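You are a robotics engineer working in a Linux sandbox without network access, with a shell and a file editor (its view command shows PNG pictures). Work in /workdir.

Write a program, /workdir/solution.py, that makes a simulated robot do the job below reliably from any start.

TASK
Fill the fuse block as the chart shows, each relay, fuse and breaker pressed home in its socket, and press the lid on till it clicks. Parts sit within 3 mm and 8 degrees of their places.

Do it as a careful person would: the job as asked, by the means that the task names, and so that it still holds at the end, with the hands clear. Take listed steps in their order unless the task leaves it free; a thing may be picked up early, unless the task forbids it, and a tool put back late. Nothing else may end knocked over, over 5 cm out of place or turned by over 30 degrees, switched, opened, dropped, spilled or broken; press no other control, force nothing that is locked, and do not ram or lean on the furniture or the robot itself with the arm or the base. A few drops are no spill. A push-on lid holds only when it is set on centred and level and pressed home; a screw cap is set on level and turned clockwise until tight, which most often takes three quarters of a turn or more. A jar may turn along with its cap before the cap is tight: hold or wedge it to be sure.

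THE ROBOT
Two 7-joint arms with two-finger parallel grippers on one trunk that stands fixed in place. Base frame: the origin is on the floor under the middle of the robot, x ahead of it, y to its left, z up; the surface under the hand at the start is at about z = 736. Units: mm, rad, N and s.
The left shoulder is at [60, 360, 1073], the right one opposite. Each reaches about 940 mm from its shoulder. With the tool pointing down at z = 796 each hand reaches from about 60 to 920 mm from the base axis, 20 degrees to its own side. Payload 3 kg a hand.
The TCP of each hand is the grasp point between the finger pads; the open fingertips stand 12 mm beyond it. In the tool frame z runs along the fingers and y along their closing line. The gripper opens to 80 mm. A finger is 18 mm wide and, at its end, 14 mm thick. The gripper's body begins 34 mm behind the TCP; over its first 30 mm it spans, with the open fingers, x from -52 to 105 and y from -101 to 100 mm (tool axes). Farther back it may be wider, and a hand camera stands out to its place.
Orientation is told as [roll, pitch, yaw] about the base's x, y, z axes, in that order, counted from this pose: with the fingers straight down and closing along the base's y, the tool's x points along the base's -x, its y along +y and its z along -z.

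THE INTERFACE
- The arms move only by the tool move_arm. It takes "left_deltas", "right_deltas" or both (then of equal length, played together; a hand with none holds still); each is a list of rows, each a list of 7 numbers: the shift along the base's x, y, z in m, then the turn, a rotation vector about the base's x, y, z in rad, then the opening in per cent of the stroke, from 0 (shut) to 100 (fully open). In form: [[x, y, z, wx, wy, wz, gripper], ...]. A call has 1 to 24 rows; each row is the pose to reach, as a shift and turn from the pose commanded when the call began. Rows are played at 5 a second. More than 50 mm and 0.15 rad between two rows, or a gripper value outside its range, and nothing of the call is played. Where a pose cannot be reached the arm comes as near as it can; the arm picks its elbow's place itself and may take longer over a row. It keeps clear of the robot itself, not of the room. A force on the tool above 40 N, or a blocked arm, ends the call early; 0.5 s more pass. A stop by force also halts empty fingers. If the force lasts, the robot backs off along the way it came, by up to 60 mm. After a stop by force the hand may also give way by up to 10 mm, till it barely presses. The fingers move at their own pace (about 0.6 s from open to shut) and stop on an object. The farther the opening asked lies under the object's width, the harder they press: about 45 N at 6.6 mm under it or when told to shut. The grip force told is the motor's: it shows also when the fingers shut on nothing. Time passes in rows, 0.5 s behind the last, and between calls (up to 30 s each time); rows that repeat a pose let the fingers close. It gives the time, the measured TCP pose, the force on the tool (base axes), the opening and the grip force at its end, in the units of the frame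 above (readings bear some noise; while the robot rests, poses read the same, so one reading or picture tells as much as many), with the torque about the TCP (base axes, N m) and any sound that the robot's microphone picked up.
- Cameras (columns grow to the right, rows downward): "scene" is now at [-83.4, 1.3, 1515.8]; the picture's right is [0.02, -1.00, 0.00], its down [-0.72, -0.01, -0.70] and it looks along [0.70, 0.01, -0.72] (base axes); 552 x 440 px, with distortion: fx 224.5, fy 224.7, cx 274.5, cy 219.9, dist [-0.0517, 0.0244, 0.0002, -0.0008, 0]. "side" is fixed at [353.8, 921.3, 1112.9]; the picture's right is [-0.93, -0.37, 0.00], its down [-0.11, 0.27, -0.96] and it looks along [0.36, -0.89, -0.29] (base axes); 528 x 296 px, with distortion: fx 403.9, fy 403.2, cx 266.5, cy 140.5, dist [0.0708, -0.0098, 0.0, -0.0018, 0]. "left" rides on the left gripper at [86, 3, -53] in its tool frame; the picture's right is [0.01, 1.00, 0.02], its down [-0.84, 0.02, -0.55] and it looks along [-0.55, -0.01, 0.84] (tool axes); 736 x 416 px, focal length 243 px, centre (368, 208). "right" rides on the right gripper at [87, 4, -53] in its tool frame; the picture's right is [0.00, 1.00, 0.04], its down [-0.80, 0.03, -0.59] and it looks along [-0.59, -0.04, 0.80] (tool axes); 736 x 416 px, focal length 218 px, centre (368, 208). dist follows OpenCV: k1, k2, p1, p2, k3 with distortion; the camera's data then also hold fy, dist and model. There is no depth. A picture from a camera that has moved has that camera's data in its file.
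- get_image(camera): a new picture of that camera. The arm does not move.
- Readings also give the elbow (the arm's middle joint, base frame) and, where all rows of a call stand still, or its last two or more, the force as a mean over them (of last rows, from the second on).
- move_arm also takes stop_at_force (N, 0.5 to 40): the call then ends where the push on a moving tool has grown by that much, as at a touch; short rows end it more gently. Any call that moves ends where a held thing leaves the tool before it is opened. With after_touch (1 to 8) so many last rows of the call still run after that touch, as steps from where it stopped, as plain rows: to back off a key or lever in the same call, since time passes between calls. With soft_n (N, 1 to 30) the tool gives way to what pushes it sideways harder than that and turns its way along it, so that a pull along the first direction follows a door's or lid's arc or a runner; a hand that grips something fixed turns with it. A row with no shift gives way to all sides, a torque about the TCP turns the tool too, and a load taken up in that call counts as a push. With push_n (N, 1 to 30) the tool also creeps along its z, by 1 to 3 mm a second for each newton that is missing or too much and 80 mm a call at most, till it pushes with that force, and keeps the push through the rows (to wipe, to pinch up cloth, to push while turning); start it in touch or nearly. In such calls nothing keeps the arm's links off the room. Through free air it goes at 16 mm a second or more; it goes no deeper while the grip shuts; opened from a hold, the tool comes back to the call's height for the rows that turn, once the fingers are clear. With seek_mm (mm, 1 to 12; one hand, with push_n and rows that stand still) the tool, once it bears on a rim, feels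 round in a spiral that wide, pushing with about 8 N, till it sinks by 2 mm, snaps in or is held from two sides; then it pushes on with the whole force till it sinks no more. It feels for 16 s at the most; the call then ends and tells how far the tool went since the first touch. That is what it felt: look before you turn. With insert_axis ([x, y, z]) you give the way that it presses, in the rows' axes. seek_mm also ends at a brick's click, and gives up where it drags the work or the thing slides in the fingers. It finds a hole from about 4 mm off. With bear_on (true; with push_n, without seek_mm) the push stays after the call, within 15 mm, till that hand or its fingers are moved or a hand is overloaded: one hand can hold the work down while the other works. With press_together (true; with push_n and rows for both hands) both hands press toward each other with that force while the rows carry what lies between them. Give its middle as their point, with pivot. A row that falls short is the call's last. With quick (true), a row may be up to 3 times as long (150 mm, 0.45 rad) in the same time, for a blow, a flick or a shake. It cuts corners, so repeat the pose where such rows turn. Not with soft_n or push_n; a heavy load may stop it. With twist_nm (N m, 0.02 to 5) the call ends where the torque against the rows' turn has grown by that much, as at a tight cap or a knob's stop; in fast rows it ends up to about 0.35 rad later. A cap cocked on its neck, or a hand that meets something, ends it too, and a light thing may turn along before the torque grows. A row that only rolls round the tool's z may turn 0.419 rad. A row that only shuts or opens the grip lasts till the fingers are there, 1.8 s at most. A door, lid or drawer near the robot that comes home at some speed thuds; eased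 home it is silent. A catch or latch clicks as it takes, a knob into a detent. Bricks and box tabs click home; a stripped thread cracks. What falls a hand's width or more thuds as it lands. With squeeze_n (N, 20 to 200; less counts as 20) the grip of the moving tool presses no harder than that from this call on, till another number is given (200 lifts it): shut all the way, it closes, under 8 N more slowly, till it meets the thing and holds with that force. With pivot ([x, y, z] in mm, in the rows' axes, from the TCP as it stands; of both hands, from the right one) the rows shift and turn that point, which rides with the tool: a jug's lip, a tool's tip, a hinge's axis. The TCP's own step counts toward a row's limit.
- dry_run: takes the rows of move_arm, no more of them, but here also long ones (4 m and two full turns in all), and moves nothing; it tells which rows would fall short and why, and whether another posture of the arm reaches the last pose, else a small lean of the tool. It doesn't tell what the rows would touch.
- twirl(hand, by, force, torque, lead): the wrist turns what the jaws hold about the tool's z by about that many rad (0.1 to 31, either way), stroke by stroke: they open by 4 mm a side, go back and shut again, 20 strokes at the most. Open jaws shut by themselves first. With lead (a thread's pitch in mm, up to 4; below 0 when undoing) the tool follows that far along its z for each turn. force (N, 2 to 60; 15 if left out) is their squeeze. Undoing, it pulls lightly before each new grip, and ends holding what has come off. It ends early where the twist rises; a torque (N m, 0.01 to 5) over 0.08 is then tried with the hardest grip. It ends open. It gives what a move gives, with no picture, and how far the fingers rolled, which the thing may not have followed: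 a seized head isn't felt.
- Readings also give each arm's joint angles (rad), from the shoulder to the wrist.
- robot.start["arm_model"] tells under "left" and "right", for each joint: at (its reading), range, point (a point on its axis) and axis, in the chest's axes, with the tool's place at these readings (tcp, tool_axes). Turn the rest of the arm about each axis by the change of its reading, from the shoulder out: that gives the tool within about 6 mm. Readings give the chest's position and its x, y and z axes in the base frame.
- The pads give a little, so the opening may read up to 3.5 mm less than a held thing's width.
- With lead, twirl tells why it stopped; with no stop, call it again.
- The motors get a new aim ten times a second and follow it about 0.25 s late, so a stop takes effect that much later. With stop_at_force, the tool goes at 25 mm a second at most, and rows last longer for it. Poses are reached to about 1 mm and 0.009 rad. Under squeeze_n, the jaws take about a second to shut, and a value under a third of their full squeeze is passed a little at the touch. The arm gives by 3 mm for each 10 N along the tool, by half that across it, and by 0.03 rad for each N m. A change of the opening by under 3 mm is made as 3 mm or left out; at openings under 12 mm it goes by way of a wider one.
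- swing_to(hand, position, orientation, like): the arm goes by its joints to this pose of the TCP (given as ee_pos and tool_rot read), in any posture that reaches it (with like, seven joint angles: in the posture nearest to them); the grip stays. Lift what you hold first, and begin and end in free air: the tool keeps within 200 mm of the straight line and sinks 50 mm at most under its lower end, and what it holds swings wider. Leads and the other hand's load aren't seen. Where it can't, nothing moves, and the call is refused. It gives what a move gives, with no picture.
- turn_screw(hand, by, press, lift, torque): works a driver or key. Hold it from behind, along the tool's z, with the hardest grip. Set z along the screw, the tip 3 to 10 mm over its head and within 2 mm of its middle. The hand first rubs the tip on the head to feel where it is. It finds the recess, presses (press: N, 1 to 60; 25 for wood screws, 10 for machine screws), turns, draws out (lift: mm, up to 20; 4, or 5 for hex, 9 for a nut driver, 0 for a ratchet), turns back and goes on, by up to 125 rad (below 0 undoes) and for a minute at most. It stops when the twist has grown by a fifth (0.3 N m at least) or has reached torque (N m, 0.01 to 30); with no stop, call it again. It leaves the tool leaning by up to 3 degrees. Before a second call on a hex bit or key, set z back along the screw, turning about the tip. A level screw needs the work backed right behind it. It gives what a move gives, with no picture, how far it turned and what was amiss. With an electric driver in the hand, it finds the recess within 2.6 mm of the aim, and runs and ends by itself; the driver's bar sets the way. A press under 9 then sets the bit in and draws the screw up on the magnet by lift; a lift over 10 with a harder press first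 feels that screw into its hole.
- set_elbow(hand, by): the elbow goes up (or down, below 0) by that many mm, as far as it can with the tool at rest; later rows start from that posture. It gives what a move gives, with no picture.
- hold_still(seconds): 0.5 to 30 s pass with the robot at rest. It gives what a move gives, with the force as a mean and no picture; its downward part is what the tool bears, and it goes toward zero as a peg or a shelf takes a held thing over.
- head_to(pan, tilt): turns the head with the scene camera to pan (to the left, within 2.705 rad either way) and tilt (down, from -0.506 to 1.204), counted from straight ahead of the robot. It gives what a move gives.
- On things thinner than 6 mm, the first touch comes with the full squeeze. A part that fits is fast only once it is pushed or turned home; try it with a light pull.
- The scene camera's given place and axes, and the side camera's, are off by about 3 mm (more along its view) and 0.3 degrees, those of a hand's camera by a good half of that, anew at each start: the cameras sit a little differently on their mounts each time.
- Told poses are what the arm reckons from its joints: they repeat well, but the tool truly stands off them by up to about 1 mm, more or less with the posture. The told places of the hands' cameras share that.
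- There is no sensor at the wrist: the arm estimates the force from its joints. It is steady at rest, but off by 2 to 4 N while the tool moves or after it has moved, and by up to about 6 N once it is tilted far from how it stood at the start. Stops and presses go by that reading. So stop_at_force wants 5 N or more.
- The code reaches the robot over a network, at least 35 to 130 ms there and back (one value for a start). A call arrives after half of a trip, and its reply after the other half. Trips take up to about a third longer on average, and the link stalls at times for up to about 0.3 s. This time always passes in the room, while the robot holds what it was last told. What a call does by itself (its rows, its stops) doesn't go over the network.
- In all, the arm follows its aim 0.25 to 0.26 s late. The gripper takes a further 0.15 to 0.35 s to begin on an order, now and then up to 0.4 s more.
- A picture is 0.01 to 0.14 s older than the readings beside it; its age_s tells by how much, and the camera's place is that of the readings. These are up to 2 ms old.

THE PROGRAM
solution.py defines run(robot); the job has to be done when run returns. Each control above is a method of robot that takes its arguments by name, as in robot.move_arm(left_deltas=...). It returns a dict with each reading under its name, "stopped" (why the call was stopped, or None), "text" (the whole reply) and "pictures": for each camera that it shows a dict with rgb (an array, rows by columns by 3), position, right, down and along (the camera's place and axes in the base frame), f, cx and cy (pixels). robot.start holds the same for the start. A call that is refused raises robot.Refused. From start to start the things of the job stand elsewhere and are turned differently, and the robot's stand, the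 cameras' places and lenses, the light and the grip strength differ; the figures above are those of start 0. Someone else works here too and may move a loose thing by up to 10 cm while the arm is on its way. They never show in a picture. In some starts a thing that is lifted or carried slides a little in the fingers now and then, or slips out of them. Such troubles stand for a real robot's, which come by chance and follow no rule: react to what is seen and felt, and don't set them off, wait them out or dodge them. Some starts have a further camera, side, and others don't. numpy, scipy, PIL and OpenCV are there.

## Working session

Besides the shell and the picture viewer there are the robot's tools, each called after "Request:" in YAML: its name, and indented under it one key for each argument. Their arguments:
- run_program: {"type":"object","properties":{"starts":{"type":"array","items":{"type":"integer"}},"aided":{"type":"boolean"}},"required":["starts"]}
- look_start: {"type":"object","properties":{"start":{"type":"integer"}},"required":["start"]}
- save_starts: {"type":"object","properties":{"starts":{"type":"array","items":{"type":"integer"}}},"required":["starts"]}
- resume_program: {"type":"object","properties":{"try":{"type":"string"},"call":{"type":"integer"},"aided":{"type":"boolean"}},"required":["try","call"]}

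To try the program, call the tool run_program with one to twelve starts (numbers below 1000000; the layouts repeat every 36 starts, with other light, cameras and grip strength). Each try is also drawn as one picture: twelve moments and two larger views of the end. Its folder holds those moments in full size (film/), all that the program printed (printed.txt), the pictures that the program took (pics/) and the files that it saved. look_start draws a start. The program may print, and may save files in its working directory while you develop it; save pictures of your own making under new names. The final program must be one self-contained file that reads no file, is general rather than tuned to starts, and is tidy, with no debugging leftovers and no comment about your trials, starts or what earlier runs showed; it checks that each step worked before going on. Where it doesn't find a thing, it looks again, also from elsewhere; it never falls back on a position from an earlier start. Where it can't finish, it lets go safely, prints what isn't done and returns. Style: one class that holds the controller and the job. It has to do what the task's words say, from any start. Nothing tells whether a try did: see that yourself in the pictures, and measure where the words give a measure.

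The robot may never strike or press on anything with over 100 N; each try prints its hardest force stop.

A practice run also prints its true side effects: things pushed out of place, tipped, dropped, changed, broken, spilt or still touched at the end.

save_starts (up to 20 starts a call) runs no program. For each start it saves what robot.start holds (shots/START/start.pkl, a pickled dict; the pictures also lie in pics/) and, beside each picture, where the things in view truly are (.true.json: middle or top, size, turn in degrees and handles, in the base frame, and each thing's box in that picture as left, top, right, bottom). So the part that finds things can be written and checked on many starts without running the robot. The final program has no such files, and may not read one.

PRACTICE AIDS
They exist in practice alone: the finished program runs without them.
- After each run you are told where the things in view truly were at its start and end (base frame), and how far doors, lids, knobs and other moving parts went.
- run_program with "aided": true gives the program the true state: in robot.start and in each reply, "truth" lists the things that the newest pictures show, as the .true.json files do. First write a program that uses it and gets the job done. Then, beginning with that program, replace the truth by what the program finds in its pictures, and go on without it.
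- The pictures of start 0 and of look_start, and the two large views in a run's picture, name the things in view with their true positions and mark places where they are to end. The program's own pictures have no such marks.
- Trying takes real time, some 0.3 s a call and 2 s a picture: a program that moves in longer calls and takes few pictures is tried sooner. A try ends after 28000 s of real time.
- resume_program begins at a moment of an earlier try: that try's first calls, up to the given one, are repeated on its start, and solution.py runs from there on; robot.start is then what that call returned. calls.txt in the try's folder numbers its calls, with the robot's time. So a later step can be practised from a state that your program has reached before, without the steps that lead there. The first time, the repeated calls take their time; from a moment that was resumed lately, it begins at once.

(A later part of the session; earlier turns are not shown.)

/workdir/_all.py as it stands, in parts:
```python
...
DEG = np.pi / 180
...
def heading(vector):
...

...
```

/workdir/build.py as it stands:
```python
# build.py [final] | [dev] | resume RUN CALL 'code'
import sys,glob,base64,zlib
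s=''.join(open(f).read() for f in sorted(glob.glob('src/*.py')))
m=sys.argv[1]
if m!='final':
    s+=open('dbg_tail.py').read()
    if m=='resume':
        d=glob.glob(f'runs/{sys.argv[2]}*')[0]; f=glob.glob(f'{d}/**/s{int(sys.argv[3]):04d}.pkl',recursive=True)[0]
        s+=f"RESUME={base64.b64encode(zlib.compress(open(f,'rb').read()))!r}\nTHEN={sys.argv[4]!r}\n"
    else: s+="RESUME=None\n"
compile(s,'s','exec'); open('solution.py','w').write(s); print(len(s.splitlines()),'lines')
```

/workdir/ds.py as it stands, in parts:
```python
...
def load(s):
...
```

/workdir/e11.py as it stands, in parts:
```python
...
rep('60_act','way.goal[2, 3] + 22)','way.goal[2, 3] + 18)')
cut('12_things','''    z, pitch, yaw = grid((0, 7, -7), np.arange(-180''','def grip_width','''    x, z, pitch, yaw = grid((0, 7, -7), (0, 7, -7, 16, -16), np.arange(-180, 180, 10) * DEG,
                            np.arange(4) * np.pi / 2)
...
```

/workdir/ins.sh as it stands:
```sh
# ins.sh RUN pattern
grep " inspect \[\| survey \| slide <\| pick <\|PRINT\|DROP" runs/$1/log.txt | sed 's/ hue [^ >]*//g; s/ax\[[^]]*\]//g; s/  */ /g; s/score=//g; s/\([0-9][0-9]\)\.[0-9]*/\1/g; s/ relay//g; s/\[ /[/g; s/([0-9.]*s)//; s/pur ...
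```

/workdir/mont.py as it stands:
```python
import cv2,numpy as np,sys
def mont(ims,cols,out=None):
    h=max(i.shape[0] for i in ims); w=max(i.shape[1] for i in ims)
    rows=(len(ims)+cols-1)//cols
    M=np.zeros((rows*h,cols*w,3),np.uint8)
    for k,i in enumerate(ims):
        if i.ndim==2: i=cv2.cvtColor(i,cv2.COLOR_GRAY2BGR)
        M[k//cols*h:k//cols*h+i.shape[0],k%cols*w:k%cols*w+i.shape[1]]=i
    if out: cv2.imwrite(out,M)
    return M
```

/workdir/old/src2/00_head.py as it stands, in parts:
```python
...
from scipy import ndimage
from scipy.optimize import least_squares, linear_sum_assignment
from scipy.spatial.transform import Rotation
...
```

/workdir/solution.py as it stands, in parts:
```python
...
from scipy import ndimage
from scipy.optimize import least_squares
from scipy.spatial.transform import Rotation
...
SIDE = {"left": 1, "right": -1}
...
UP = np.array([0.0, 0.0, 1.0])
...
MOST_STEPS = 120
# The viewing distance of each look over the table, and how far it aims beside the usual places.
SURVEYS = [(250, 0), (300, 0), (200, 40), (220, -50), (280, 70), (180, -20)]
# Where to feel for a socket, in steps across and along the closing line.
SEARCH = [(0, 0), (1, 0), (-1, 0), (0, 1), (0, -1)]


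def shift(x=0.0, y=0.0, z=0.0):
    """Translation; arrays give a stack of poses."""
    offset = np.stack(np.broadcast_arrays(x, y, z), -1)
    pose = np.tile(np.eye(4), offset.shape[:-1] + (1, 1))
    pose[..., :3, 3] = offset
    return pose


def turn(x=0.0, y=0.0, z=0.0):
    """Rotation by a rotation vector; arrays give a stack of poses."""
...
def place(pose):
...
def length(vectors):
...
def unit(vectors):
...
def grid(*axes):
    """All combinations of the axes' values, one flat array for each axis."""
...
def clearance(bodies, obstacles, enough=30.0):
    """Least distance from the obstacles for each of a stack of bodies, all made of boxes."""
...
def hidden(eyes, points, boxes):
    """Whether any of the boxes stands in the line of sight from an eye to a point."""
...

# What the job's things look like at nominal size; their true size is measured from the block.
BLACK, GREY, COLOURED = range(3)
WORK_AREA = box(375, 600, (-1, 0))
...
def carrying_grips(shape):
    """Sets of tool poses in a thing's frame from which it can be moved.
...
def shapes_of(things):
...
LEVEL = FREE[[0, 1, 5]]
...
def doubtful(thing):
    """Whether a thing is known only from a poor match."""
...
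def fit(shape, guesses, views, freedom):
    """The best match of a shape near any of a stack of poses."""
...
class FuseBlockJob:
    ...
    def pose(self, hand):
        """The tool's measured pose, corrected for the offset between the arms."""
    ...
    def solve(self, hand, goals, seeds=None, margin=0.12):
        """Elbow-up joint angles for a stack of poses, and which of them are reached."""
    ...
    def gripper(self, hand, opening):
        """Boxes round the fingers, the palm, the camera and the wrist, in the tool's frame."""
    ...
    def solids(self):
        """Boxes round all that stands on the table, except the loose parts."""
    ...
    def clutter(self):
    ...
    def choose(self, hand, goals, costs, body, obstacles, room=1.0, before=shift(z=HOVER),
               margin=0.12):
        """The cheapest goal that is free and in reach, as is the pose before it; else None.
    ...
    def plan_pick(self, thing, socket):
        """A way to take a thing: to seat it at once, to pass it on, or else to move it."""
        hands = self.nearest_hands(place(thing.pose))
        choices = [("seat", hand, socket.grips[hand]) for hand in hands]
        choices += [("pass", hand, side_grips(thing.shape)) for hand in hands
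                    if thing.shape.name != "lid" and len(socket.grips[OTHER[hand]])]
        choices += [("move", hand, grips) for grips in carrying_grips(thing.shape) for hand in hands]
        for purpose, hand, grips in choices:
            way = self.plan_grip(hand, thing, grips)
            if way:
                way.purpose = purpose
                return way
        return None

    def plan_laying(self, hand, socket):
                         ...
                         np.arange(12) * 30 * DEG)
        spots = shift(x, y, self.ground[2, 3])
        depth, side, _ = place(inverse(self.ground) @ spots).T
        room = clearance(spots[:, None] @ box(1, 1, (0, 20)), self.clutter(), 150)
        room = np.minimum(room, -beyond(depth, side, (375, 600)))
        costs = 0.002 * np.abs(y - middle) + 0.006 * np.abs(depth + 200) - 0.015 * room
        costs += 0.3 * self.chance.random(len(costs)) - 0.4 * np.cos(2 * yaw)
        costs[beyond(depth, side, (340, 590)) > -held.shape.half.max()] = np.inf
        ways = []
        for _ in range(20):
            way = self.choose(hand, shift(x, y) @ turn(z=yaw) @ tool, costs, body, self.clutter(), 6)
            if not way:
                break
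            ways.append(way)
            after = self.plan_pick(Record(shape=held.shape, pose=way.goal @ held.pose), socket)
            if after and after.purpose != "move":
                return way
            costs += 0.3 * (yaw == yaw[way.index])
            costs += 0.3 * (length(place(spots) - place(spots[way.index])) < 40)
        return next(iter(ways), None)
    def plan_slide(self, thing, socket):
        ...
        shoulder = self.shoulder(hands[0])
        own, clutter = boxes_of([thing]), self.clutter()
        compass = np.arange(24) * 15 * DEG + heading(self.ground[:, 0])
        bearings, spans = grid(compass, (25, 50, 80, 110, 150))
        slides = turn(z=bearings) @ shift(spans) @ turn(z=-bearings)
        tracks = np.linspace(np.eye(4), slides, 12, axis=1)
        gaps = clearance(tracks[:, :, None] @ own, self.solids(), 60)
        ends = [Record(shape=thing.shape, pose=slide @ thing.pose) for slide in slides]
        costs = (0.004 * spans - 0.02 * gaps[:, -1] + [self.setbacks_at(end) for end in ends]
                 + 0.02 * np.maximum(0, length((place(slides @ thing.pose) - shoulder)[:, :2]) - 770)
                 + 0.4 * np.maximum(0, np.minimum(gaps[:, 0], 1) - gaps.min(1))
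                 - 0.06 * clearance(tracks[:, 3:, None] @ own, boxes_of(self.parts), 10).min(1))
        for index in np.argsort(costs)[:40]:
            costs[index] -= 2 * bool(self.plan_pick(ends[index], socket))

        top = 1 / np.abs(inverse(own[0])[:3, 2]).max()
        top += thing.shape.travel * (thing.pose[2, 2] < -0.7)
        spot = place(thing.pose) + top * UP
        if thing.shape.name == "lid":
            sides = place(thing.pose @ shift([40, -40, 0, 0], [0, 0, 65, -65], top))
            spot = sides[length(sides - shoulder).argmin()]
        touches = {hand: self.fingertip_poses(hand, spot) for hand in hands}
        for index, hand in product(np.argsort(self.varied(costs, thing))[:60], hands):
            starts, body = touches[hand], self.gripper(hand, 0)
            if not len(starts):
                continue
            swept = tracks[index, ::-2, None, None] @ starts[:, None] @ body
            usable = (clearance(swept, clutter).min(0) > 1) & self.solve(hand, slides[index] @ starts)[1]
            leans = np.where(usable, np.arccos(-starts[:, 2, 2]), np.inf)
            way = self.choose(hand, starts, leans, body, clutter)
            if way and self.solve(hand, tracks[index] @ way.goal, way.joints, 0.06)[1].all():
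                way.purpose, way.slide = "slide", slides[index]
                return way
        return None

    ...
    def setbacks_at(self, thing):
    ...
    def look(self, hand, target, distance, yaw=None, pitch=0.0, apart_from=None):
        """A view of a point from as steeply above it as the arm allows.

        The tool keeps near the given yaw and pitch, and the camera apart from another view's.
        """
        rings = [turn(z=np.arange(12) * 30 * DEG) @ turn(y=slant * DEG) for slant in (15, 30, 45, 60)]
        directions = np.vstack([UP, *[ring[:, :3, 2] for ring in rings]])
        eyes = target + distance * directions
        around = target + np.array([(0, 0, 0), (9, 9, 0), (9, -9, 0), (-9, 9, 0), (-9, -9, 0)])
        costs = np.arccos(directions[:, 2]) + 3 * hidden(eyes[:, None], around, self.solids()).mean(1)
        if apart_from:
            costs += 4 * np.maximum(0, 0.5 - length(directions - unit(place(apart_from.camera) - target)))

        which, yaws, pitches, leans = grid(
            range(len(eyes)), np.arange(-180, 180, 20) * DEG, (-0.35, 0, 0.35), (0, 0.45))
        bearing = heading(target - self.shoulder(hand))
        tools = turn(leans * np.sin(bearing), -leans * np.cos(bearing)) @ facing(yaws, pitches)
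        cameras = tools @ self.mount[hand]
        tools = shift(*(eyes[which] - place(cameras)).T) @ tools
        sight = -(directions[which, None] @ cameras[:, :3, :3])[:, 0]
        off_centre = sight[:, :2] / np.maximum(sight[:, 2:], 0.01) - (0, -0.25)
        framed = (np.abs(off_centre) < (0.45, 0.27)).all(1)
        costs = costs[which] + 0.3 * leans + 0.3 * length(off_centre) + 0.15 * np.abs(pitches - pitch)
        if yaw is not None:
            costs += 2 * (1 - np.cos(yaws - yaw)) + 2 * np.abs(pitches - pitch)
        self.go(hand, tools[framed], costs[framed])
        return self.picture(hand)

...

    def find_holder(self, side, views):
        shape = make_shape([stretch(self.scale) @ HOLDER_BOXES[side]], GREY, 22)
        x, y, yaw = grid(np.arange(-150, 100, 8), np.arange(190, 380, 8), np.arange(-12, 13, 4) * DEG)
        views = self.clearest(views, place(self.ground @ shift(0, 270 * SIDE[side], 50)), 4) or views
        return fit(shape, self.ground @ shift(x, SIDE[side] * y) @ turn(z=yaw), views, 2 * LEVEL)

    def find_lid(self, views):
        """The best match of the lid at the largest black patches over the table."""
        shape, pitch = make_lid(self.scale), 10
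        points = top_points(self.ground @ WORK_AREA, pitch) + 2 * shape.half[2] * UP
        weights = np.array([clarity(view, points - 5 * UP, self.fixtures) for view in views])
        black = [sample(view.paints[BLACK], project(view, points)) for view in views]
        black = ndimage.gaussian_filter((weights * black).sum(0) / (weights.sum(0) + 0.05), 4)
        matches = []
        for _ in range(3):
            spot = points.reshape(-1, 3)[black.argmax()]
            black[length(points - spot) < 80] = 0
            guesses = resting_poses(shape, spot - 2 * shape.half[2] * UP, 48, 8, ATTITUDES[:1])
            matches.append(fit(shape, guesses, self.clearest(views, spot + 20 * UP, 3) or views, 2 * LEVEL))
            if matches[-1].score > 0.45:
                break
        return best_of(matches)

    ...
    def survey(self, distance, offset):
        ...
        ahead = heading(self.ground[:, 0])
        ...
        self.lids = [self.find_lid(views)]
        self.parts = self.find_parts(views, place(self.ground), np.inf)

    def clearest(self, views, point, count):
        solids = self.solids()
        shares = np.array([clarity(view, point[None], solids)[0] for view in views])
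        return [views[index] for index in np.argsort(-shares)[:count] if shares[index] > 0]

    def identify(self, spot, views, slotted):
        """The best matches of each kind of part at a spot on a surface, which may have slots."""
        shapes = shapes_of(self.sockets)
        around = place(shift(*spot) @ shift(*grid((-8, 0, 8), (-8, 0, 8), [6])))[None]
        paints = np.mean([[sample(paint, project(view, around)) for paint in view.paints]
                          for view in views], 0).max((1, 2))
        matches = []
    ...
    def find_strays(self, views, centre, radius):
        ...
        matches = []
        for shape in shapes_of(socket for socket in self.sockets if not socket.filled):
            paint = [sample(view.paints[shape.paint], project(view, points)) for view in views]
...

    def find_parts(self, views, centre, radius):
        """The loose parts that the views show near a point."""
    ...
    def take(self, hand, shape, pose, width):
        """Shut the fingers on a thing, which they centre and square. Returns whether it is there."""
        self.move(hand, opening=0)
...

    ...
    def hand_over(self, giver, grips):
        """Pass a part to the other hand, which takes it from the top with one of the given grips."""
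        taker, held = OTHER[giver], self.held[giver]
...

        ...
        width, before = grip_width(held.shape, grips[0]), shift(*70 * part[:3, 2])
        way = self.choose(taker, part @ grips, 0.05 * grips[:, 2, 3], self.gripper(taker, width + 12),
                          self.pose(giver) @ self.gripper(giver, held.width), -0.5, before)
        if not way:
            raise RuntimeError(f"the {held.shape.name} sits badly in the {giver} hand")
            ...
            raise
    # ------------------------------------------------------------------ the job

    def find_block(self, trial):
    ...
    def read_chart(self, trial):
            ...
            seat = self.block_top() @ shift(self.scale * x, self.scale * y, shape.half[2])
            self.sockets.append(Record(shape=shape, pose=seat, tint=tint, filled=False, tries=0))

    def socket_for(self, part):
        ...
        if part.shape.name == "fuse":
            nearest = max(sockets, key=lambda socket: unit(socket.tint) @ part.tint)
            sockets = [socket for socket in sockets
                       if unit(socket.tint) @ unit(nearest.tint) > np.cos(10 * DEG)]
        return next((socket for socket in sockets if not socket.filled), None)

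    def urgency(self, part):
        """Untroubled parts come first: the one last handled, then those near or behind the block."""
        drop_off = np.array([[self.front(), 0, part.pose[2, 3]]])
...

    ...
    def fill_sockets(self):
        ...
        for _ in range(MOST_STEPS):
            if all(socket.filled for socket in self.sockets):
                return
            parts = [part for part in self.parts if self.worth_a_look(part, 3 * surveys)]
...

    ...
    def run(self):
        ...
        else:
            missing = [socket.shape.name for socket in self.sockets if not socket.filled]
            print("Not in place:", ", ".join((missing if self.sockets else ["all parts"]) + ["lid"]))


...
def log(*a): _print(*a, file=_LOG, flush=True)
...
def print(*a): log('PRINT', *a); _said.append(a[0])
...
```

```bash
cd /workdir && grep -n "does not go in" -B32 -A22 runs/028_start61/log.txt | cut -c1-190 | head -70; echo; grep -n "did not get hold" -B10 -A8 runs/028_start40/log.txt | cut -c1-200 | head -30
```

```text
277-  1076 #569   hand_over right [4]
278-  1086 #575    take left <> [520.5  13.6 850.6] 7.90 -> True 8.7 (0.0s)
279-  1094 #579   press_home left <fuse [644.2 239.2 794.1] ax[0.0, 0.0, 1.0] hue -138/0.63>
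280-  1101 #582    enter left <fuse [644.2 239.2 794.1] ax[0.0, 0.0, 1.0] hue -138/0.63> [644.  239.9 803.7]
281-         in hand <fuse [-0.7 -0.   9.7] ax[0.0, 0.0, -1.0] width=7.90> 
282-      #586 push left 6.0 -> False [643.5 240.3 810.3]
283-      #587 push left 18.0 -> False [644.5 240.4 808.5]
284-  1101 #582    enter -> True  (0.0s)
285-      #589 snap at [-1.6, 2.3, 12.1]
286-  1109 #587    bear_down left -> True [644.3 239.9 803.7] (0.0s)
287-  1062 #559 attempt -> True  (1.0s)
288-  1115 #592 attempt <fuse [705.  -70.6 768.8] ax[0.0, 0.0, 1.0] hue 118/0.52 score=0.56>
289-  1115 #592  inspect [705.  -70.6 768.8] 155 50 -> [<fuse [703.5 -72.6 768.8] ax[0.0, 0.0, 1.0] hue 124/0.51 score=0.52>]  (2.1s)
290-         
291-  1123 #597  advance <fuse [703.5 -72.6 768.8] ax[0.0, 0.0, 1.0] hue 124/0.51 score=0.52> <fuse [654.4 189.7 794.1] ax[0.0, 0.0, 1.0] hue 131/0.60>
292-  1123 #597   pick <fuse [703.5 -72.6 768.8] ax[0.0, 0.0, 1.0] hue 124/0.51 score=0.52> <left [703.5 -72.6 778.1] z[0.0, 0.0, -1.0] purpose=seat width=7.90 play=13>
293-  1136 #601    take left <> [703.5 -72.6 768.8] 7.90 -> True 8.7 (0.0s)
294-      #603 move_arm {'stopped': 'w 3 (left hand): the force on the tool changed by as much as was asked'}
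295-  1166 #626   press_home left <fuse [654.4 189.7 794.1] ax[0.0, 0.0, 1.0] hue 131/0.60>
296-  1172 #629    enter left <fuse [654.4 189.7 794.1] ax[0.0, 0.0, 1.0] hue 131/0.60> [654.4 189.4 803.5]
297-         in hand <fuse [ 0.2 -0.   9.5] ax[0.0, -0.0, -1.0] width=7.90> 
298-      #633 push left 6.0 -> False [654.7 189.5 820. ]
299-      #634 push left 18.0 -> False [655.5 189.6 819.5]
300-      #638 push left 6.0 -> False [653.6 190.8 820. ]
301-      #639 push left 18.0 -> False [654.5 191.1 820. ]
302-      #643 push left 6.0 -> False [654.1 187.8 819.8]
303-      #644 push left 18.0 -> False [654.3 187.9 819.6]
304-      #648 push left 6.0 -> False [655.3 190.1 819. ]
305-      #649 push left 18.0 -> False [655.5 190.  818.9]
306-      #653 push left 6.0 -> False [651.8 189.8 819.4]
307-      #654 push left 18.0 -> False [652.6 189.6 819.2]
308-  1172 #629    enter -> False  (0.1s)
309:  1166 #626   press_home RAISED the fuse does not go in
310-  1204 #656   attempt left
311-  1204 #656   attempt -> True  (0.0s)
312-  1204 #656   attempt left <fuse [654.4 189.7 794.1] ax[0.0, 0.0, 1.0] hue 131/0.60>
313-  1204 #656    lay_down left <fuse [654.4 189.7 794.1] ax[0.0, 0.0, 1.0] hue 131/0.60>
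314-  1204 #656   attempt -> True  (2.7s)
315-  1222 #663   attempt right
316-  1222 #663   attempt -> True  (0.0s)
317:  1123 #597  advance RAISED the fuse does not go in
318:PRINT Setback: the fuse does not go in.
319-  1115 #592 attempt -> False  (5.1s)
320-  1222 #663 attempt <fuse [484.7  -0.  763.3] ax[0.87, -0.0, 0.5] score=None>
321-  1222 #663  inspect [484.7  -0.  763.3] 155 50 -> [<fuse [482.3  -1.  753.8] ax[0.96, 0.28, 0.0] hue 125/0.57 score=0.73>]  (0.9s)
322-         
323-  1226 #667  advance <fuse [482.3  -1.  753.8] ax[0.96, 0.28, 0.0] hue 125/0.57 score=0.73> <fuse [654.4 189.7 794.1] ax[0.0, 0.0, 1.0] hue 131/0.60>
324-  1226 #667   pick <fuse [482.3  -1.  753.8] ax[0.96, 0.28, 0.0] hue 125/0.57 score=0.73> <right [471.9  -4.1 753.8] z[0.17, 0.05, -0.98] purpose=pass width=7.90 play=13>
325-  1236 #671    take right <> [482.3  -1.  753.8] 7.90 -> True 7.6 (0.0s)
326-  1241 #674   hand_over right [4]
327-  1256 #680    take left <> [519.9   7.1 861.6] 7.90 -> True 8.7 (0.0s)
328-  1264 #684   press_home left <fuse [654.4 189.7 794.1] ax[0.0, 0.0, 1.0] hue 131/0.60>
329-  1271 #687    enter left <fuse [654.4 189.7 794.1] ax[0.0, 0.0, 1.0] hue 131/0.60> [654.5 189.1 808. ]
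330-         in hand <fuse [-0.6  0.  13.9] ax[0.0, -0.0, -1.0] width=7.90> 
331-      #691 push left 6.0 -> False [654.1 188.8 818.7]
332-      #692 push left 18.0 -> False [654.8 189.  814.6]
333-  1271 #687    enter -> True  (0.0s)
334-      #696 snap at [-3.1, 4.0, 22.2]
335-  1279 #692    bear_down left -> True [655.1 189.1 808.1] (0.0s)
336-  1222 #663 attempt -> True  (1.2s)
337-  1287 #699 attempt <fuse [804.7 178.9 742.4] ax[0.05, 1.0, 0.05] score=None>
338-  1292 #703   find_lid [<n=701>, <n=703>] -> <lid [834.8   7.3 760.8] ax[0.0, 0.0, 1.0] score=0.57>  (0.3s)
339-  1287 #699  inspect_lid -> True  (0.7s)
340-         <lid [834.8   7.3 760.8] ax[0.0, 0.0, 1.0] score=0.57> 

62-   259 #126   pick <small relay [658.5 372.4 741.5] ax[-0.05, 1.0, 0.0] hue 83/0.01 score=0.83> <left [658.5 372.4 747.1] z[0.0, 0.0, -1.0] purpose=move width=23.60 play=6>
63-   268 #129    take left <> [658.5 372.4 741.5] 23.60 -> True 23.2 (0.0s)
64-   272 #132   lay_down left <small relay [661.  198.8 791. ] ax[0.0, 0.0, 1.0] hue 62/0.04>
65-   255 #122 attempt -> True  (1.8s)
66-   288 #139 attempt <small relay [460.4 -99.6 742.5] ax[1.0, -0.0, -0.0] score=None>
67-   288 #139  inspect [460.4 -99.6 742.5] 155 50 -> [<small relay [460.9 -98.9 741.5] ax[1.0, 0.0, 0.0] hue 125/0.02 score=0.78>]  (1.0s)
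68-         
69-   294 #144  advance <small relay [460.9 -98.9 741.5] ax[1.0, 0.0, 0.0] hue 125/0.02 score=0.78> <small relay [661.  198.8 791. ] ax[0.0, 0.0, 1.0] hue 62/0.04>
70-   294 #144   pick <small relay [460.9 -98.9 741.5] ax[1.0, 0.0, 0.0] hue 125/0.02 score=0.78> <right [447.1 -98.9 748.5] z[0.17, 0.0, -0.98] purpose=pass width=23.60 play=13>
71-   301 #147    take right <> [460.9 -98.9 741.5] 23.60 -> False 0.0 (0.0s)
72:   294 #144   pick RAISED the right hand did not get hold of the small relay
73-   305 #151   attempt left
74-   305 #151   attempt -> True  (0.0s)
75-   305 #151   attempt right
76-   305 #151   attempt -> True  (0.0s)
77:   294 #144  advance RAISED the right hand did not get hold of the small relay
78:PRINT Setback: the right hand did not get hold of the small relay.
79-   288 #139 attempt -> False  (1.0s)
80-   305 #151 attempt <fuse [840.5 174.7 737.8] ax[0.94, 0.34, 0.05] hue 53/0.76 score=0.65>
81-   305 #151  inspect [840.5 174.7 737.8] 155 50 -> [<fuse [840.9 175.4 737.8] ax[0.94, 0.34, 0.05] hue 52/0.81 score=0.85>, <breaker [840.  111.6 739.4] ax[-0.81, 0.59, -0.02] hue 174/0.02 score=0.
82-         
83-   313 #156  advance <fuse [840.9 175.4 737.8] ax[0.94, 0.34, 0.05] hue 52/0.81 score=0.85> <fuse [709.5  97.9 789.2] ax[0.0, 0.0, 1.0] hue 56/0.76>
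84-   313 #156   pick <fuse [840.9 175.4 737.8] ax[0.94, 0.34, 0.05] hue 52/0.81 score=0.85> <left [840.4 175.2 747.6] z[0.05, 0.02, -1.0] purpose=move width=30.40 play=13>
85-   323 #159    take left <> [840.9 175.4 737.8] 30.40 -> True 30.2 (0.0s)
86-   328 #162   lay_down left <fuse [709.5  97.9 789.2] ax[0.0, 0.0, 1.0] hue 56/0.76>
```

```bash
cd /workdir && sed -n '396,440p' runs/028_start44/log.txt | grep -v "push \|snap at\|attempt ->\|^ *$" | sed 's/ hue [^ >]*//g' | cut -c1-220; sed -n '90,100p' runs/028_start44/log.txt | sed 's/ hue [^ >]*//g' | cut -c1-220; cat t16.py
```

```text
  1408 #743 attempt <breaker [714.3  96.  793.2] ax[0.91, -0.34, 0.25] score=0.37>
  1408 #743  inspect [714.3  96.  793.2] 155 50 -> []  (2.0s)
  1411 #747 attempt <large relay [ 842.1 -239.2  747.1] ax[-1.0, 0.06, 0.0] score=0.31>
  1411 #747  inspect [ 842.1 -239.2  747.1] 155 50 -> [<large relay [ 842. -238.  760.] ax[0.08, -0.11, 0.99] score=0.30>]  (2.9s)
  1422 #752 attempt <fuse [ 973.  -207.8  756.5] ax[0.0, 0.0, 1.0] score=0.45>
  1422 #752  inspect [ 973.  -207.8  756.5] 155 50 -> []  (4.2s)
  1430 #756 attempt <breaker [ 866.8 -310.2  787.6] ax[0.0, 0.0, 1.0] score=0.30>
  1430 #756  inspect [ 866.8 -310.2  787.6] 155 50 -> []  (4.8s)
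  1438 #760 attempt <breaker [891.6  89.3 738.8] ax[0.3, 0.95, -0.02] score=None>
  1438 #760  inspect [891.6  89.3 738.8] 185 50 -> [<breaker [891.2  89.3 738.8] ax[0.3, 0.95, -0.02] score=0.73>]  (1.0s)
  1452 #765  advance <breaker [891.2  89.3 738.8] ax[0.3, 0.95, -0.02] score=0.73> <breaker [674.9 -36.1 787.2] ax[0.0, 0.0, 1.0]>
  1452 #765   slide <breaker [891.2  89.3 738.8] ax[0.3, 0.95, -0.02] score=0.73> <left [886.9  85.5 760.3] z[0.39, -0.55, -0.74] slide[-30.  105.8   0. ] purpose=slide>
  1474 #772 attempt <breaker [861.2 194.8 738.8] ax[0.3, 0.95, -0.02] score=None>
  1474 #772  inspect [861.2 194.8 738.8] 155 50 -> [<breaker [862.2 194.9 738.8] ax[0.31, 0.95, -0.02] score=0.70>]  (1.3s)
  1478 #776  advance <breaker [862.2 194.9 738.8] ax[0.31, 0.95, -0.02] score=0.70> <breaker [674.9 -36.1 787.2] ax[0.0, 0.0, 1.0]>
  1478 #776   slide <breaker [862.2 194.9 738.8] ax[0.31, 0.95, -0.02] score=0.70> <left [868.2 191.8 756.8] z[0.16, -0.03, -0.99] slide[-25.   -0.4   0. ] purpose=slide>
  1494 #782 attempt <breaker [838.3 194.4 738.8] ax[0.31, 0.95, -0.02] score=None>
  1494 #782  inspect [838.3 194.4 738.8] 170 50 -> [<breaker [837.6 194.8 738.8] ax[0.29, 0.96, -0.02] score=0.67>]  (1.2s)
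  1497 #786  advance <breaker [837.6 194.8 738.8] ax[0.29, 0.96, -0.02] score=0.67> <breaker [674.9 -36.1 787.2] ax[0.0, 0.0, 1.0]>
  1497 #786   pick <breaker [837.6 194.8 738.8] ax[0.29, 0.96, -0.02] score=0.67> <left [837.1 193.3 748.5] z[0.05, 0.15, -0.99] purpose=move width=27.30 play=13>
  1504 #789    take left <> [837.6 194.8 738.8] 27.30 -> True 27.7 (0.0s)
  1508 #792   lay_down left <breaker [674.9 -36.1 787.2] ax[0.0, 0.0, 1.0]>
  1522 #799 attempt <breaker [510.   49.6 740.4] ax[1.0, 0.0, 0.0] score=None>
  1522 #799  inspect [510.   49.6 740.4] 155 50 -> [<breaker [509.5  49.4 738.8] ax[1.0, -0.03, -0.02] score=0.64>]  (1.2s)
  1526 #803  advance <breaker [509.5  49.4 738.8] ax[1.0, -0.03, -0.02] score=0.64> <breaker [674.9 -36.1 787.2] ax[0.0, 0.0, 1.0]>
  1526 #803   pick <breaker [509.5  49.4 738.8] ax[1.0, -0.03, -0.02] score=0.64> <left [499.7  49.6 748.5] z[0.16, -0.0, -0.99] purpose=pass width=27.30 play=13>
  1536 #806    take left <> [509.5  49.4 738.8] 27.30 -> True 28.3 (0.0s)
  1540 #809   hand_over left [4]
  1556 #815    take right <> [540.1 -13.3 849.6] 9.30 -> True 9.1 (0.0s)
  1564 #819   press_home right <breaker [674.9 -36.1 787.2] ax[0.0, 0.0, 1.0]>
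  1569 #822    enter right <breaker [674.9 -36.1 787.2] ax[0.0, 0.0, 1.0]> [675.  -35.6 797.2]
   303 #146 attempt <large relay [884.4 148.8 747.1] ax[-0.23, 0.97, 0.0] score=0.56>
   303 #146  inspect [884.4 148.8 747.1] 155 50 -> [<large relay [884.4 148.9 747.1] ax[-0.21, 0.98, 0.0] score=0.74>, <small relay [825.4 153.4 740.8] ax[0.59, -0.81, 0.0] score=0.69>, <breaker [891.2  89.3 738.8] ax[0.
         
   306 #150  advance <large relay [884.4 148.9 747.1] ax[-0.21, 0.98, 0.0] score=0.74> <large relay [795.4  83.3 786.4] ax[0.0, 0.0, 1.0]>
   306 #150   slide <large relay [884.4 148.9 747.1] ax[-0.21, 0.98, 0.0] score=0.74> <left [890.4 146.9 775.8] z[0.32, -0.16, -0.93] slide[-25.6  42.9   0. ] purpose=slide>
      #153 push left 6 -> False [892.  147.  777.6]
   303 #146 attempt -> True  (3.7s)
   324 #156 attempt <large relay [858.9 190.9 747.1] ax[-0.21, 0.98, 0.0] score=None>
   324 #156  inspect [858.9 190.9 747.1] 155 50 -> [<large relay [858.7 190.8 747.1] ax[-0.2, 0.98, 0.0] score=0.74>, <small relay [838.6 223.7 740.8] ax[1.0, -0.02, 0.0] score=0.67>, <small relay [825.4 153.4 740.8] ax[
         
   327 #160  advance <large relay [858.7 190.8 747.1] ax[-0.2, 0.98, 0.0] score=0.74> <large relay [795.4  83.3 786.4] ax[0.0, 0.0, 1.0]>
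from top import *
for run,n in (('020_start33',765),('019_start7',439),('019_start8',260),('019_start34',278)):
  j,_=snap(run,n); A=list(j.parts)
  for t in [p for p in A if min(length((place(p.pose)-j.shoulder(h))[:2]) for h in HANDS)>850]:
    A=j.parts=[p for p in A if p is not t]; s=j.socket_for(t); s.grips=j.seating_grips(s)
    for k in range(4):
        t0=time.time(); w=j.plan_pick(t,s) or j.plan_slide(t,s)
        print(run,t.shape.name,place(t.pose),w and (w.purpose,w.hand,w.goal[:3,2],hasattr(w,'slide') and place(w.slide)),round(time.time()-t0,1))
        if w and w.purpose!='slide': break
        j.setbacks.append(place(t.pose))
        if w: t=Record(**{**vars(t),'pose':w.slide@t.pose})
```

```bash
cd /workdir && cat > t34.py <<'E'
import glob,re,numpy as np,collections
R=[]
for f in sorted(glob.glob('runs/02*/log.txt')+glob.glob('runs/01[5-9]*/log.txt')):
    L=[]
    for l in open(f):
        m=re.search(r'advance <fuse .*?hue (-?\d+)/([\d.]+) score=([\d.]+)> <fuse .*?hue (-?\d+)/',l)
        if m: L.append((int(m[4]),int(m[1])))
    S=sorted(set(a for a,b in L))
    for a,b in L:
        o=[s for s in S if abs(s-a)>10]
        if o: R.append((min(abs((b-s+180)%360-180) for s in o)-abs((b-a+180)%360-180),a,b,f[5:18]))
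R.sort(); print(len(R)); print(*R[:10],sep='\n')
for lo,hi in((-20,12),(12,40),(40,80)):
    d=np.array([b-a for m,a,b,f in R if lo<=a<hi]); A=np.array([a for m,a,b,f in R if lo<=a<hi]); print(lo,hi,len(d),A.min(),A.max(),d.mean().round(1),d.std().round(1),d.min(),d.max())
E
python t34.py; python build.py final; awk 'length>100{print FILENAME": "FNR": "length}' src/*.py; python -m pyflakes solution.py 2>&1 | head; python -m pycodestyle --max-line-length=100 solution.py 2>&1 | head
```

```text
845
(2, 28, 17, '026_start12/l')
(2, 28, 17, '026_start12/l')
(4, 31, 21, '026_start18/l')
(4, 32, 18, '027_start3/lo')
(6, 32, 19, '027_start3/lo')
(6, 32, 19, '027_start3/lo')
(7, 53, 44, '026_start12/l')
(8, 28, 19, '017_start4/lo')
(8, 28, 19, '017_start4/lo')
(8, 28, 19, '017_start4/lo')
-20 12 112 -4 8 0.7 3.7 -9 7
12 40 125 22 37 -3.6 3.7 -14 6
40 80 144 49 58 -2.2 2.4 -9 4
1555 lines
src/40_plan.py: 106: 101
src/40_plan.py: 139: 101
src/40_plan.py: 162: 101
src/40_plan.py: 180: 105
src/50_look.py: 28: 102
src/50_look.py: 32: 102
src/50_look.py: 34: 106
src/50_look.py: 45: 102
src/50_look.py: 90: 102
src/50_look.py: 91: 101
src/50_look.py: 106: 108
src/60_act.py: 5: 101
src/60_act.py: 75: 101
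src/60_act.py: 89: 102
src/70_job.py: 64: 101
src/70_job.py: 151: 101
python3.13: No module named pyflakes
python3.13: No module named pycodestyle
```

```bash
cd /workdir && cat > t35.py <<'E'
import glob,re,numpy as np,collections
rows=[]
for f in sorted(glob.glob('runs/02*/log.txt')+glob.glob('runs/01[5-9]*/log.txt')):
    D=collections.defaultdict(list)
    for l in open(f):
        m=re.search(r'advance <fuse \[ *\S+ +\S+ +([\d.]+) *\] ax\[\S+ \S+ (\S+)\].*?hue (-?\d+)/([\d.]+) score=([\d.]+)> <fuse .*?hue (-?\d+)/',l)
        if m and -20<int(m[6])<80: D[int(m[6])].append(m[3]+('^' if float(m[1])>760 else ''))
    if len(D)==3:
        k=sorted(D); dev=min(int(x.strip('^')) for x in D[k[1]])-k[1]
        rows.append((dev,f[5:17],' | '.join(f'{a}: '+' '.join(D[a][:5]) for a in k)))
rows.sort()
for r in rows[:14]+rows[-5:]: print(*r)
E
python t35.py; ls runs/017_start4/ | head -8; ls runs/026_start12 | head -30 | tr '\n' ' '
```

```text
-14 027_start3/l 0: -6 | 32: 24 18^ 21^ 19^ 19^ | 55: 51 54
-11 026_start12/ 4: -5 | 28: 22 22 17^ 17 22 | 53: 47 45^ 44^ 45
-10 026_start11/ -3: -1 -1 | 26: 20 20 21 16 21 | 51: 47
-10 026_start18/ 7: -2 -2 | 31: 21 23 | 55: 49 47^ 49 50
-9 017_start4/l 2: 2 | 28: 19 19 19 | 54: 48 49
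-8 023_start4/l 2: 2 | 27: 20 19 21 | 53: 48 49
-8 028_start66/ 1: -3 -3 | 29: 21 24 | 52: 47 48
-8 028_start68/ 5: 2 2 | 34: 26 28 | 56: 52
-7 019_start33/ 5: -1 -1 | 30: 23 23 | 55: 50 50 49 50
-7 023_start33/ 5: -1 -4 | 30: 23 24 | 55: 50 50 50 49
-7 025_start21/ 8: 5 | 34: 27^ | 57: 54 56 55
-7 025_start22/ 2: 3 3 | 30: 28 23 27 | 54: 51
-7 027_start28/ 7: 9 9 8 | 37: 35 35 30 36 35^ | 58: 58 59
-7 027_start35/ 3: 0 | 31: 37^ 24 | 55: 52 53
0 023_start7/l 1: 3 3 3 4 | 31: 31 33 | 54: 55 56
0 025_start29/ 1: 3 | 30: 30 | 55: 54 57 55
0 027_start32/ 2: 7 6 | 28: 30 28 30 | 52: 55 52^ 49 50 50
0 028_start63/ -2: 4 3 | 23: 25 23 | 49: 51 51
3 025_start14/ -1: 2 2 2 3 | 28: 31 | 51: 52
calls.pkl
calls.txt
film
film.png
log.txt
o0074_i.jpg
o0084_i.jpg
o0099_i.jpg
calls.pkl calls.txt film film.png log.txt o0074_i.jpg o0085_i.jpg o0127_i.jpg o0131_i.jpg o0136_i.jpg o0177_i.jpg o0207_i.jpg o0238_i.jpg o0275_i.jpg o0311_i.jpg o0339_i.jpg o0343_i.jpg o0351_i.jpg o0355_i.jpg o0372_i.jpg o0404_i.jpg o0409_i.jpg o0419_i.jpg o0436_i.jpg o0468_i.jpg o0472_i.jpg o0486_i.jpg o0491_i.jpg o0526_i.jpg o0536_i.jpg 
```

```bash
cd /workdir && cat > t36.py <<'E'
from dev import *
import re
from scipy.optimize import linear_sum_assignment as lsa
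w=lambda a:(a+180)%360-180
A=[];B=[];C=[]
for f in sorted(glob.glob('runs/02*/log.txt')+glob.glob('runs/01[7-9]*/log.txt')):
    d=os.path.dirname(f); D=None
    for p in sorted(glob.glob(d+'/s*.pkl'))[2:6]:
        try: D=pickle.load(open(p,'rb'))[3]
        except Exception: D=None; continue
        if D.get('parts'): break
    if not D or not D.get('parts') or any(s.filled for s in D['sockets']): continue
    S=np.array([heading(s.tint)/DEG for s in D['sockets'] if s.shape.name=='fuse'])
    P=np.array([heading(s.tint)/DEG for s in D['parts'] if s.shape.name=='fuse' and s.score and s.score>=.47])
    c=np.minimum(w(P[:,None]-S)**2,18**2); K=S.copy()
    for r,q in zip(*lsa(c)):
        if c[r,q]<18**2: K[q]=P[r]
    if len(P)!=6: print(d[5:],len(P),np.sort(P).round(),np.sort(S).round())
    for l in open(f):
        m=re.search(r'advance <fuse .*?hue (-?\d+)/([\d.]+) score=([\d.]+)> <fuse .*?hue (-?\d+)/',l)
        if m:
            b,a=int(m[1]),int(m[4]); own=abs(w(S-a))<10
            for H,O in((S,A),(K,B),((S+K)/2,C)): O.append((round(abs(w(H[~own]-b)).min()-abs(w(H[own]-b)).min()),d[5:],b))
for O in A,B,C: O.sort(); print(O[:12])
E
python t36.py
```

```text
019_start34 5 [-136.   28.   56.  132.  134.] [-137.    5.   31.   54.  134.  134.]
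020_start25 5 [-137.    2.   27.   55.  133.] [-138.    2.   28.   53.  127.  128.]
020_start6 5 [-142.   -2.   21.   49.  124.] [-142.   -1.   26.   51.  127.  127.]
025_start25 5 [-137.    2.   23.   55.  133.] [-139.    2.   28.   54.  127.  128.]
025_start35 5 [-138.    1.   55.  126.  131.] [-139.    3.   31.   55.  129.  129.]
028_start66 7 [-141.   -3.   23.   39.   49.  124.  125.] [-143.    1.   29.   52.  130.  130.]
[(2, '026_start12', 17), (2, '026_start12', 17), (4, '026_start18', 21), (5, '027_start3', 18), (7, '026_start18', 47), (7, '027_start3', 19), (7, '027_start3', 19), (8, '017_start4', 19), (8, '017_start4', 19), (8, '017_start4', 19), (8, '023_start4', 19), (8, '026_start12', 44)]
[(7, '027_start32', 47), (7, '027_start32', 47), (7, '027_start32', 47), (7, '027_start32', 47), (7, '027_start32', 47), (8, '027_start35', 37), (9, '027_start32', 48), (9, '027_start32', 48), (9, '027_start32', 48), (9, '027_start32', 48), (11, '025_start25', 7), (11, '027_start32', 49)]
[(10, '026_start12', 17), (10, '026_start12', 17), (10, '027_start35', 37), (11, '017_start4', 19), (11, '017_start4', 19), (11, '017_start4', 19), (11, '023_start4', 19), (11, '027_start3', 18), (11, '027_start32', 47), (11, '027_start32', 47), (11, '027_start32', 47), (11, '027_start32', 47)]
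```

```bash
cd /workdir && cat rep.py && rm -rf old/src5 && cp -r src old/src5 && cat > e12.py <<'E'
def rep(f,a,b):
    f='src/'+f+'.py'; s=open(f).read(); assert s.count(a)==1,(f,a,s.count(a)); open(f,'w').write(s.replace(a,b))
rep('00_head','import least_squares','import least_squares, linear_sum_assignment')
rep('00_head','and how far it aims beside the usual places.','and how far its aim is shifted outward.')
rep('00_head','(0, 1), (0, -1)]\n','(0, 1), (0, -1)]\n\n\n# ---------------------------------------------------------------------- poses and boxes')
rep('10_geom','\n\ndef shift(','\n\ndef shift(')
rep('12_things',"# What the job's things look like at nominal size; their true size is measured from the block.\n","# ---------------------------------------------------------------------- the things of the job\n\n# Sizes are nominal; their common scale is measured from the block.\n")
rep('40_plan','''        choices += [("move", hand, grips) for grips in carrying_grips(thing.shape) for hand in hands]
''','''        choices += [("move", hand, grips)
                    for grips, hand in product(carrying_grips(thing.shape), hands)]
''')
rep('40_plan','''        ways = []
        for _ in range(20):
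            way = self.choose(hand, shift(x, y) @ turn(z=yaw) @ tool, costs, body, self.clutter(), 6)
''','''        goals, ways = shift(x, y) @ turn(z=yaw) @ tool, []
        for _ in range(20):
            way = self.choose(hand, goals, costs, body, self.clutter(), 6)
''')
rep('40_plan','''        costs = (0.004 * spans - 0.02 * gaps[:, -1] + [self.setbacks_at(end) for end in ends]
                 + 0.02 * np.maximum(0, length((place(slides @ thing.pose) - shoulder)[:, :2]) - 770)
''','''        reaches = length((place(slides @ thing.pose) - shoulder)[:, :2])
        costs = (0.004 * spans - 0.02 * gaps[:, -1] + [self.setbacks_at(end) for end in ends]
                 + 0.02 * np.maximum(0, reaches - 770)
''')
rep('40_plan','''            usable = (clearance(swept, clutter).min(0) > 1) & self.solve(hand, slides[index] @ starts)[1]
''','''            usable = clearance(swept, clutter).min(0) > 1
            usable &= self.solve(hand, slides[index] @ starts)[1]
''')
rep('50_look','''        rings = [turn(z=np.arange(12) * 30 * DEG) @ turn(y=slant * DEG) for slant in (15, 30, 45, 60)]
        directions = np.vstack([UP, *[ring[:, :3, 2] for ring in rings]])
''','''        slants, bearings = grid(np.arange(15, 61, 15) * DEG, np.arange(12) * 30 * DEG)
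        directions = np.vstack([UP, (turn(z=bearings) @ turn(y=slants))[:, :3, 2]])
''')
rep('50_look','''        costs = np.arccos(directions[:, 2]) + 3 * hidden(eyes[:, None], around, self.solids()).mean(1)
        if apart_from:
            costs += 4 * np.maximum(0, 0.5 - length(directions - unit(place(apart_from.camera) - target)))
''','''        blocked = hidden(eyes[:, None], around, self.solids()).mean(1)
        costs = np.arccos(directions[:, 2]) + 3 * blocked
        if apart_from:
            taken = unit(place(apart_from.camera) - target)
            costs += 4 * np.maximum(0, 0.5 - length(directions - taken))
''')
rep('50_look','''        costs = costs[which] + 0.3 * leans + 0.3 * length(off_centre) + 0.15 * np.abs(pitches - pitch)
''','''        costs = costs[which] + 0.3 * (leans + length(off_centre)) + 0.15 * np.abs(pitches - pitch)
''')
rep('50_look','''        x, y, yaw = grid(np.arange(-150, 100, 8), np.arange(190, 380, 8), np.arange(-12, 13, 4) * DEG)
        views = self.clearest(views, place(self.ground @ shift(0, 270 * SIDE[side], 50)), 4) or views
        return fit(shape, self.ground @ shift(x, SIDE[side] * y) @ turn(z=yaw), views, 2 * LEVEL)
''','''        x, y, yaw = grid(np.arange(-150, 100, 8), np.arange(190, 380, 8), np.arange(-12, 13, 4))
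        guesses = self.ground @ shift(x, SIDE[side] * y) @ turn(z=yaw * DEG)
        beside_block = place(self.ground @ shift(0, 270 * SIDE[side], 50))
        return fit(shape, guesses, self.clearest(views, beside_block, 4) or views, 2 * LEVEL)
''')
rep('50_look','''    def find_holder(self, side, views):
''','''    def find_holder(self, side, views):
        """The best match of the slotted holder on one side of the block."""
''')
rep('50_look','''            matches.append(fit(shape, guesses, self.clearest(views, spot + 20 * UP, 3) or views, 2 * LEVEL))
''','''            clearest = self.clearest(views, spot + 20 * UP, 3) or views
            matches.append(fit(shape, guesses, clearest, 2 * LEVEL))
''')
rep('50_look','''        self.parts = self.find_parts(views, place(self.ground), np.inf)
''','''        self.parts = self.find_parts(views, place(self.ground), np.inf)
        self.pair_fuses()

    def pair_fuses(self):
        """Pair the fuses with the chart's cells all at once, to learn how the light shifts hues."""
        fuses = [part for part in self.parts if part.shape.name == "fuse" and not doubtful(part)]
        sockets = [socket for socket in self.empty_sockets() if socket.shape.name == "fuse"]
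        likeness = [unit(fuse.tint) @ socket.printed for fuse, socket in product(fuses, sockets)]
        likeness = np.reshape(likeness, (len(fuses), len(sockets))) - np.cos(18 * DEG)
        for row, column in zip(*linear_sum_assignment(np.maximum(likeness, 0), maximize=True)):
            if likeness[row, column] > 0:
                sockets[column].tint = unit(sockets[column].printed + unit(fuses[row].tint))
''')
rep('50_look','shapes_of(socket for socket in self.sockets if not socket.filled)','shapes_of(self.empty_sockets())')
rep('60_act','"""Shut the fingers on a thing, which they centre and square. Returns whether it is there."""','"""Shut the fingers, which centre and square a thing. Returns whether it is there."""')
rep('60_act','"""Pass a part to the other hand, which takes it from the top with one of the given grips."""','"""Pass a part to the other hand, which takes it from the top with one of the grips."""')
rep('60_act','''        way = self.choose(taker, part @ grips, 0.05 * grips[:, 2, 3], self.gripper(taker, width + 12),
                          self.pose(giver) @ self.gripper(giver, held.width), -0.5, before)
''','''        giving_hand = self.pose(giver) @ self.gripper(giver, held.width)
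        way = self.choose(taker, part @ grips, 0.05 * grips[:, 2, 3],
                          self.gripper(taker, width + 12), giving_hand, -0.5, before)
''')
rep('70_job','    # ------------------------------------------------------------------ the job','\n    # ------------------------------------------------------------------ the job')
rep('70_job','''            self.sockets.append(Record(shape=shape, pose=seat, tint=tint, filled=False, tries=0))
''','''            self.sockets.append(Record(shape=shape, pose=seat, printed=unit(tint), tint=unit(tint),
                                       filled=False, tries=0))

    def empty_sockets(self):
        return [socket for socket in self.sockets if not socket.filled]
''')
rep('70_job','''key=lambda socket: unit(socket.tint) @ part.tint)
            sockets = [socket for socket in sockets
                       if unit(socket.tint) @ unit(nearest.tint) > np.cos(10 * DEG)]
''','''key=lambda socket: socket.tint @ part.tint)
            sockets = [socket for socket in sockets
                       if socket.printed @ nearest.printed > np.cos(10 * DEG)]
''')
rep('70_job','"""Untroubled parts come first: the one last handled, then those near or behind the block."""','"""Untroubled parts go first: the one last handled, then those near or behind the block."""')
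rep('70_job','            if all(socket.filled for socket in self.sockets):\n','            if not self.empty_sockets():\n')
rep('70_job','''            missing = [socket.shape.name for socket in self.sockets if not socket.filled]
            print("Not in place:", ", ".join((missing if self.sockets else ["all parts"]) + ["lid"]))
''','''            names = [socket.shape.name for socket in self.empty_sockets()]
            print("Not in place:", ", ".join((names if self.sockets else ["all parts"]) + ["lid"]))
''')
E
python e12.py && python build.py final && awk 'length>100{print FILENAME": "FNR": "length}' src/*.py; sed -n 26,40p solution.py; python build.py dev && timeout 500 python smoke.py 020_start6 250 | tail -3; grep "PRINT\|Traceback\|Error" /tmp/smoke/log.txt | cut -c1-100
```

```text
def rep(f,a,b):
    f='src/'+[n for n in __import__('os').listdir('src') if n.startswith(f)][0]; s=open(f).read(); assert s.count(a)==1,(s.count(a),a); open(f,'w').write(s.replace(a,b))
def cut(f,a,b,new):
    f='src/'+[n for n in __import__('os').listdir('src') if n.startswith(f)][0]; s=open(f).read(); assert s.count(a)==1,(s.count(a),a); i=s.index(a); j=s.index(b,i+1) if b else len(s); open(f,'w').write(s[:i]+new+s[j:])
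1584 lines
TOUCH, LIGHT_PUSH, HARD_PUSH, STEADY_PULL = 6.0, 18.0, 37.0, 28.0
MOST_STEPS = 120
# The viewing distance of each look over the table, and how far its aim is shifted outward.
SURVEYS = [(250, 0), (300, 0), (200, 40), (220, -50), (280, 70), (180, -20)]
# Where to feel for a socket, in steps across and along the closing line.
SEARCH = [(0, 0), (1, 0), (-1, 0), (0, 1), (0, -1)]


# ---------------------------------------------------------------------- poses and boxes

def shift(x=0.0, y=0.0, z=0.0):
    """Translation; arrays give a stack of poses."""
    offset = np.stack(np.broadcast_arrays(x, y, z), -1)
    pose = np.tile(np.eye(4), offset.shape[:-1] + (1, 1))
    pose[..., :3, 3] = offset
1694 lines
3 setbacks; Not in place:
PRINT Setback: the chart is not in sight.
PRINT Setback: the fuse slipped out of the right hand.
PRINT Giving up: limit.
PRINT Not in place: large relay, large relay, large relay, small relay, small relay, small relay, sm
```

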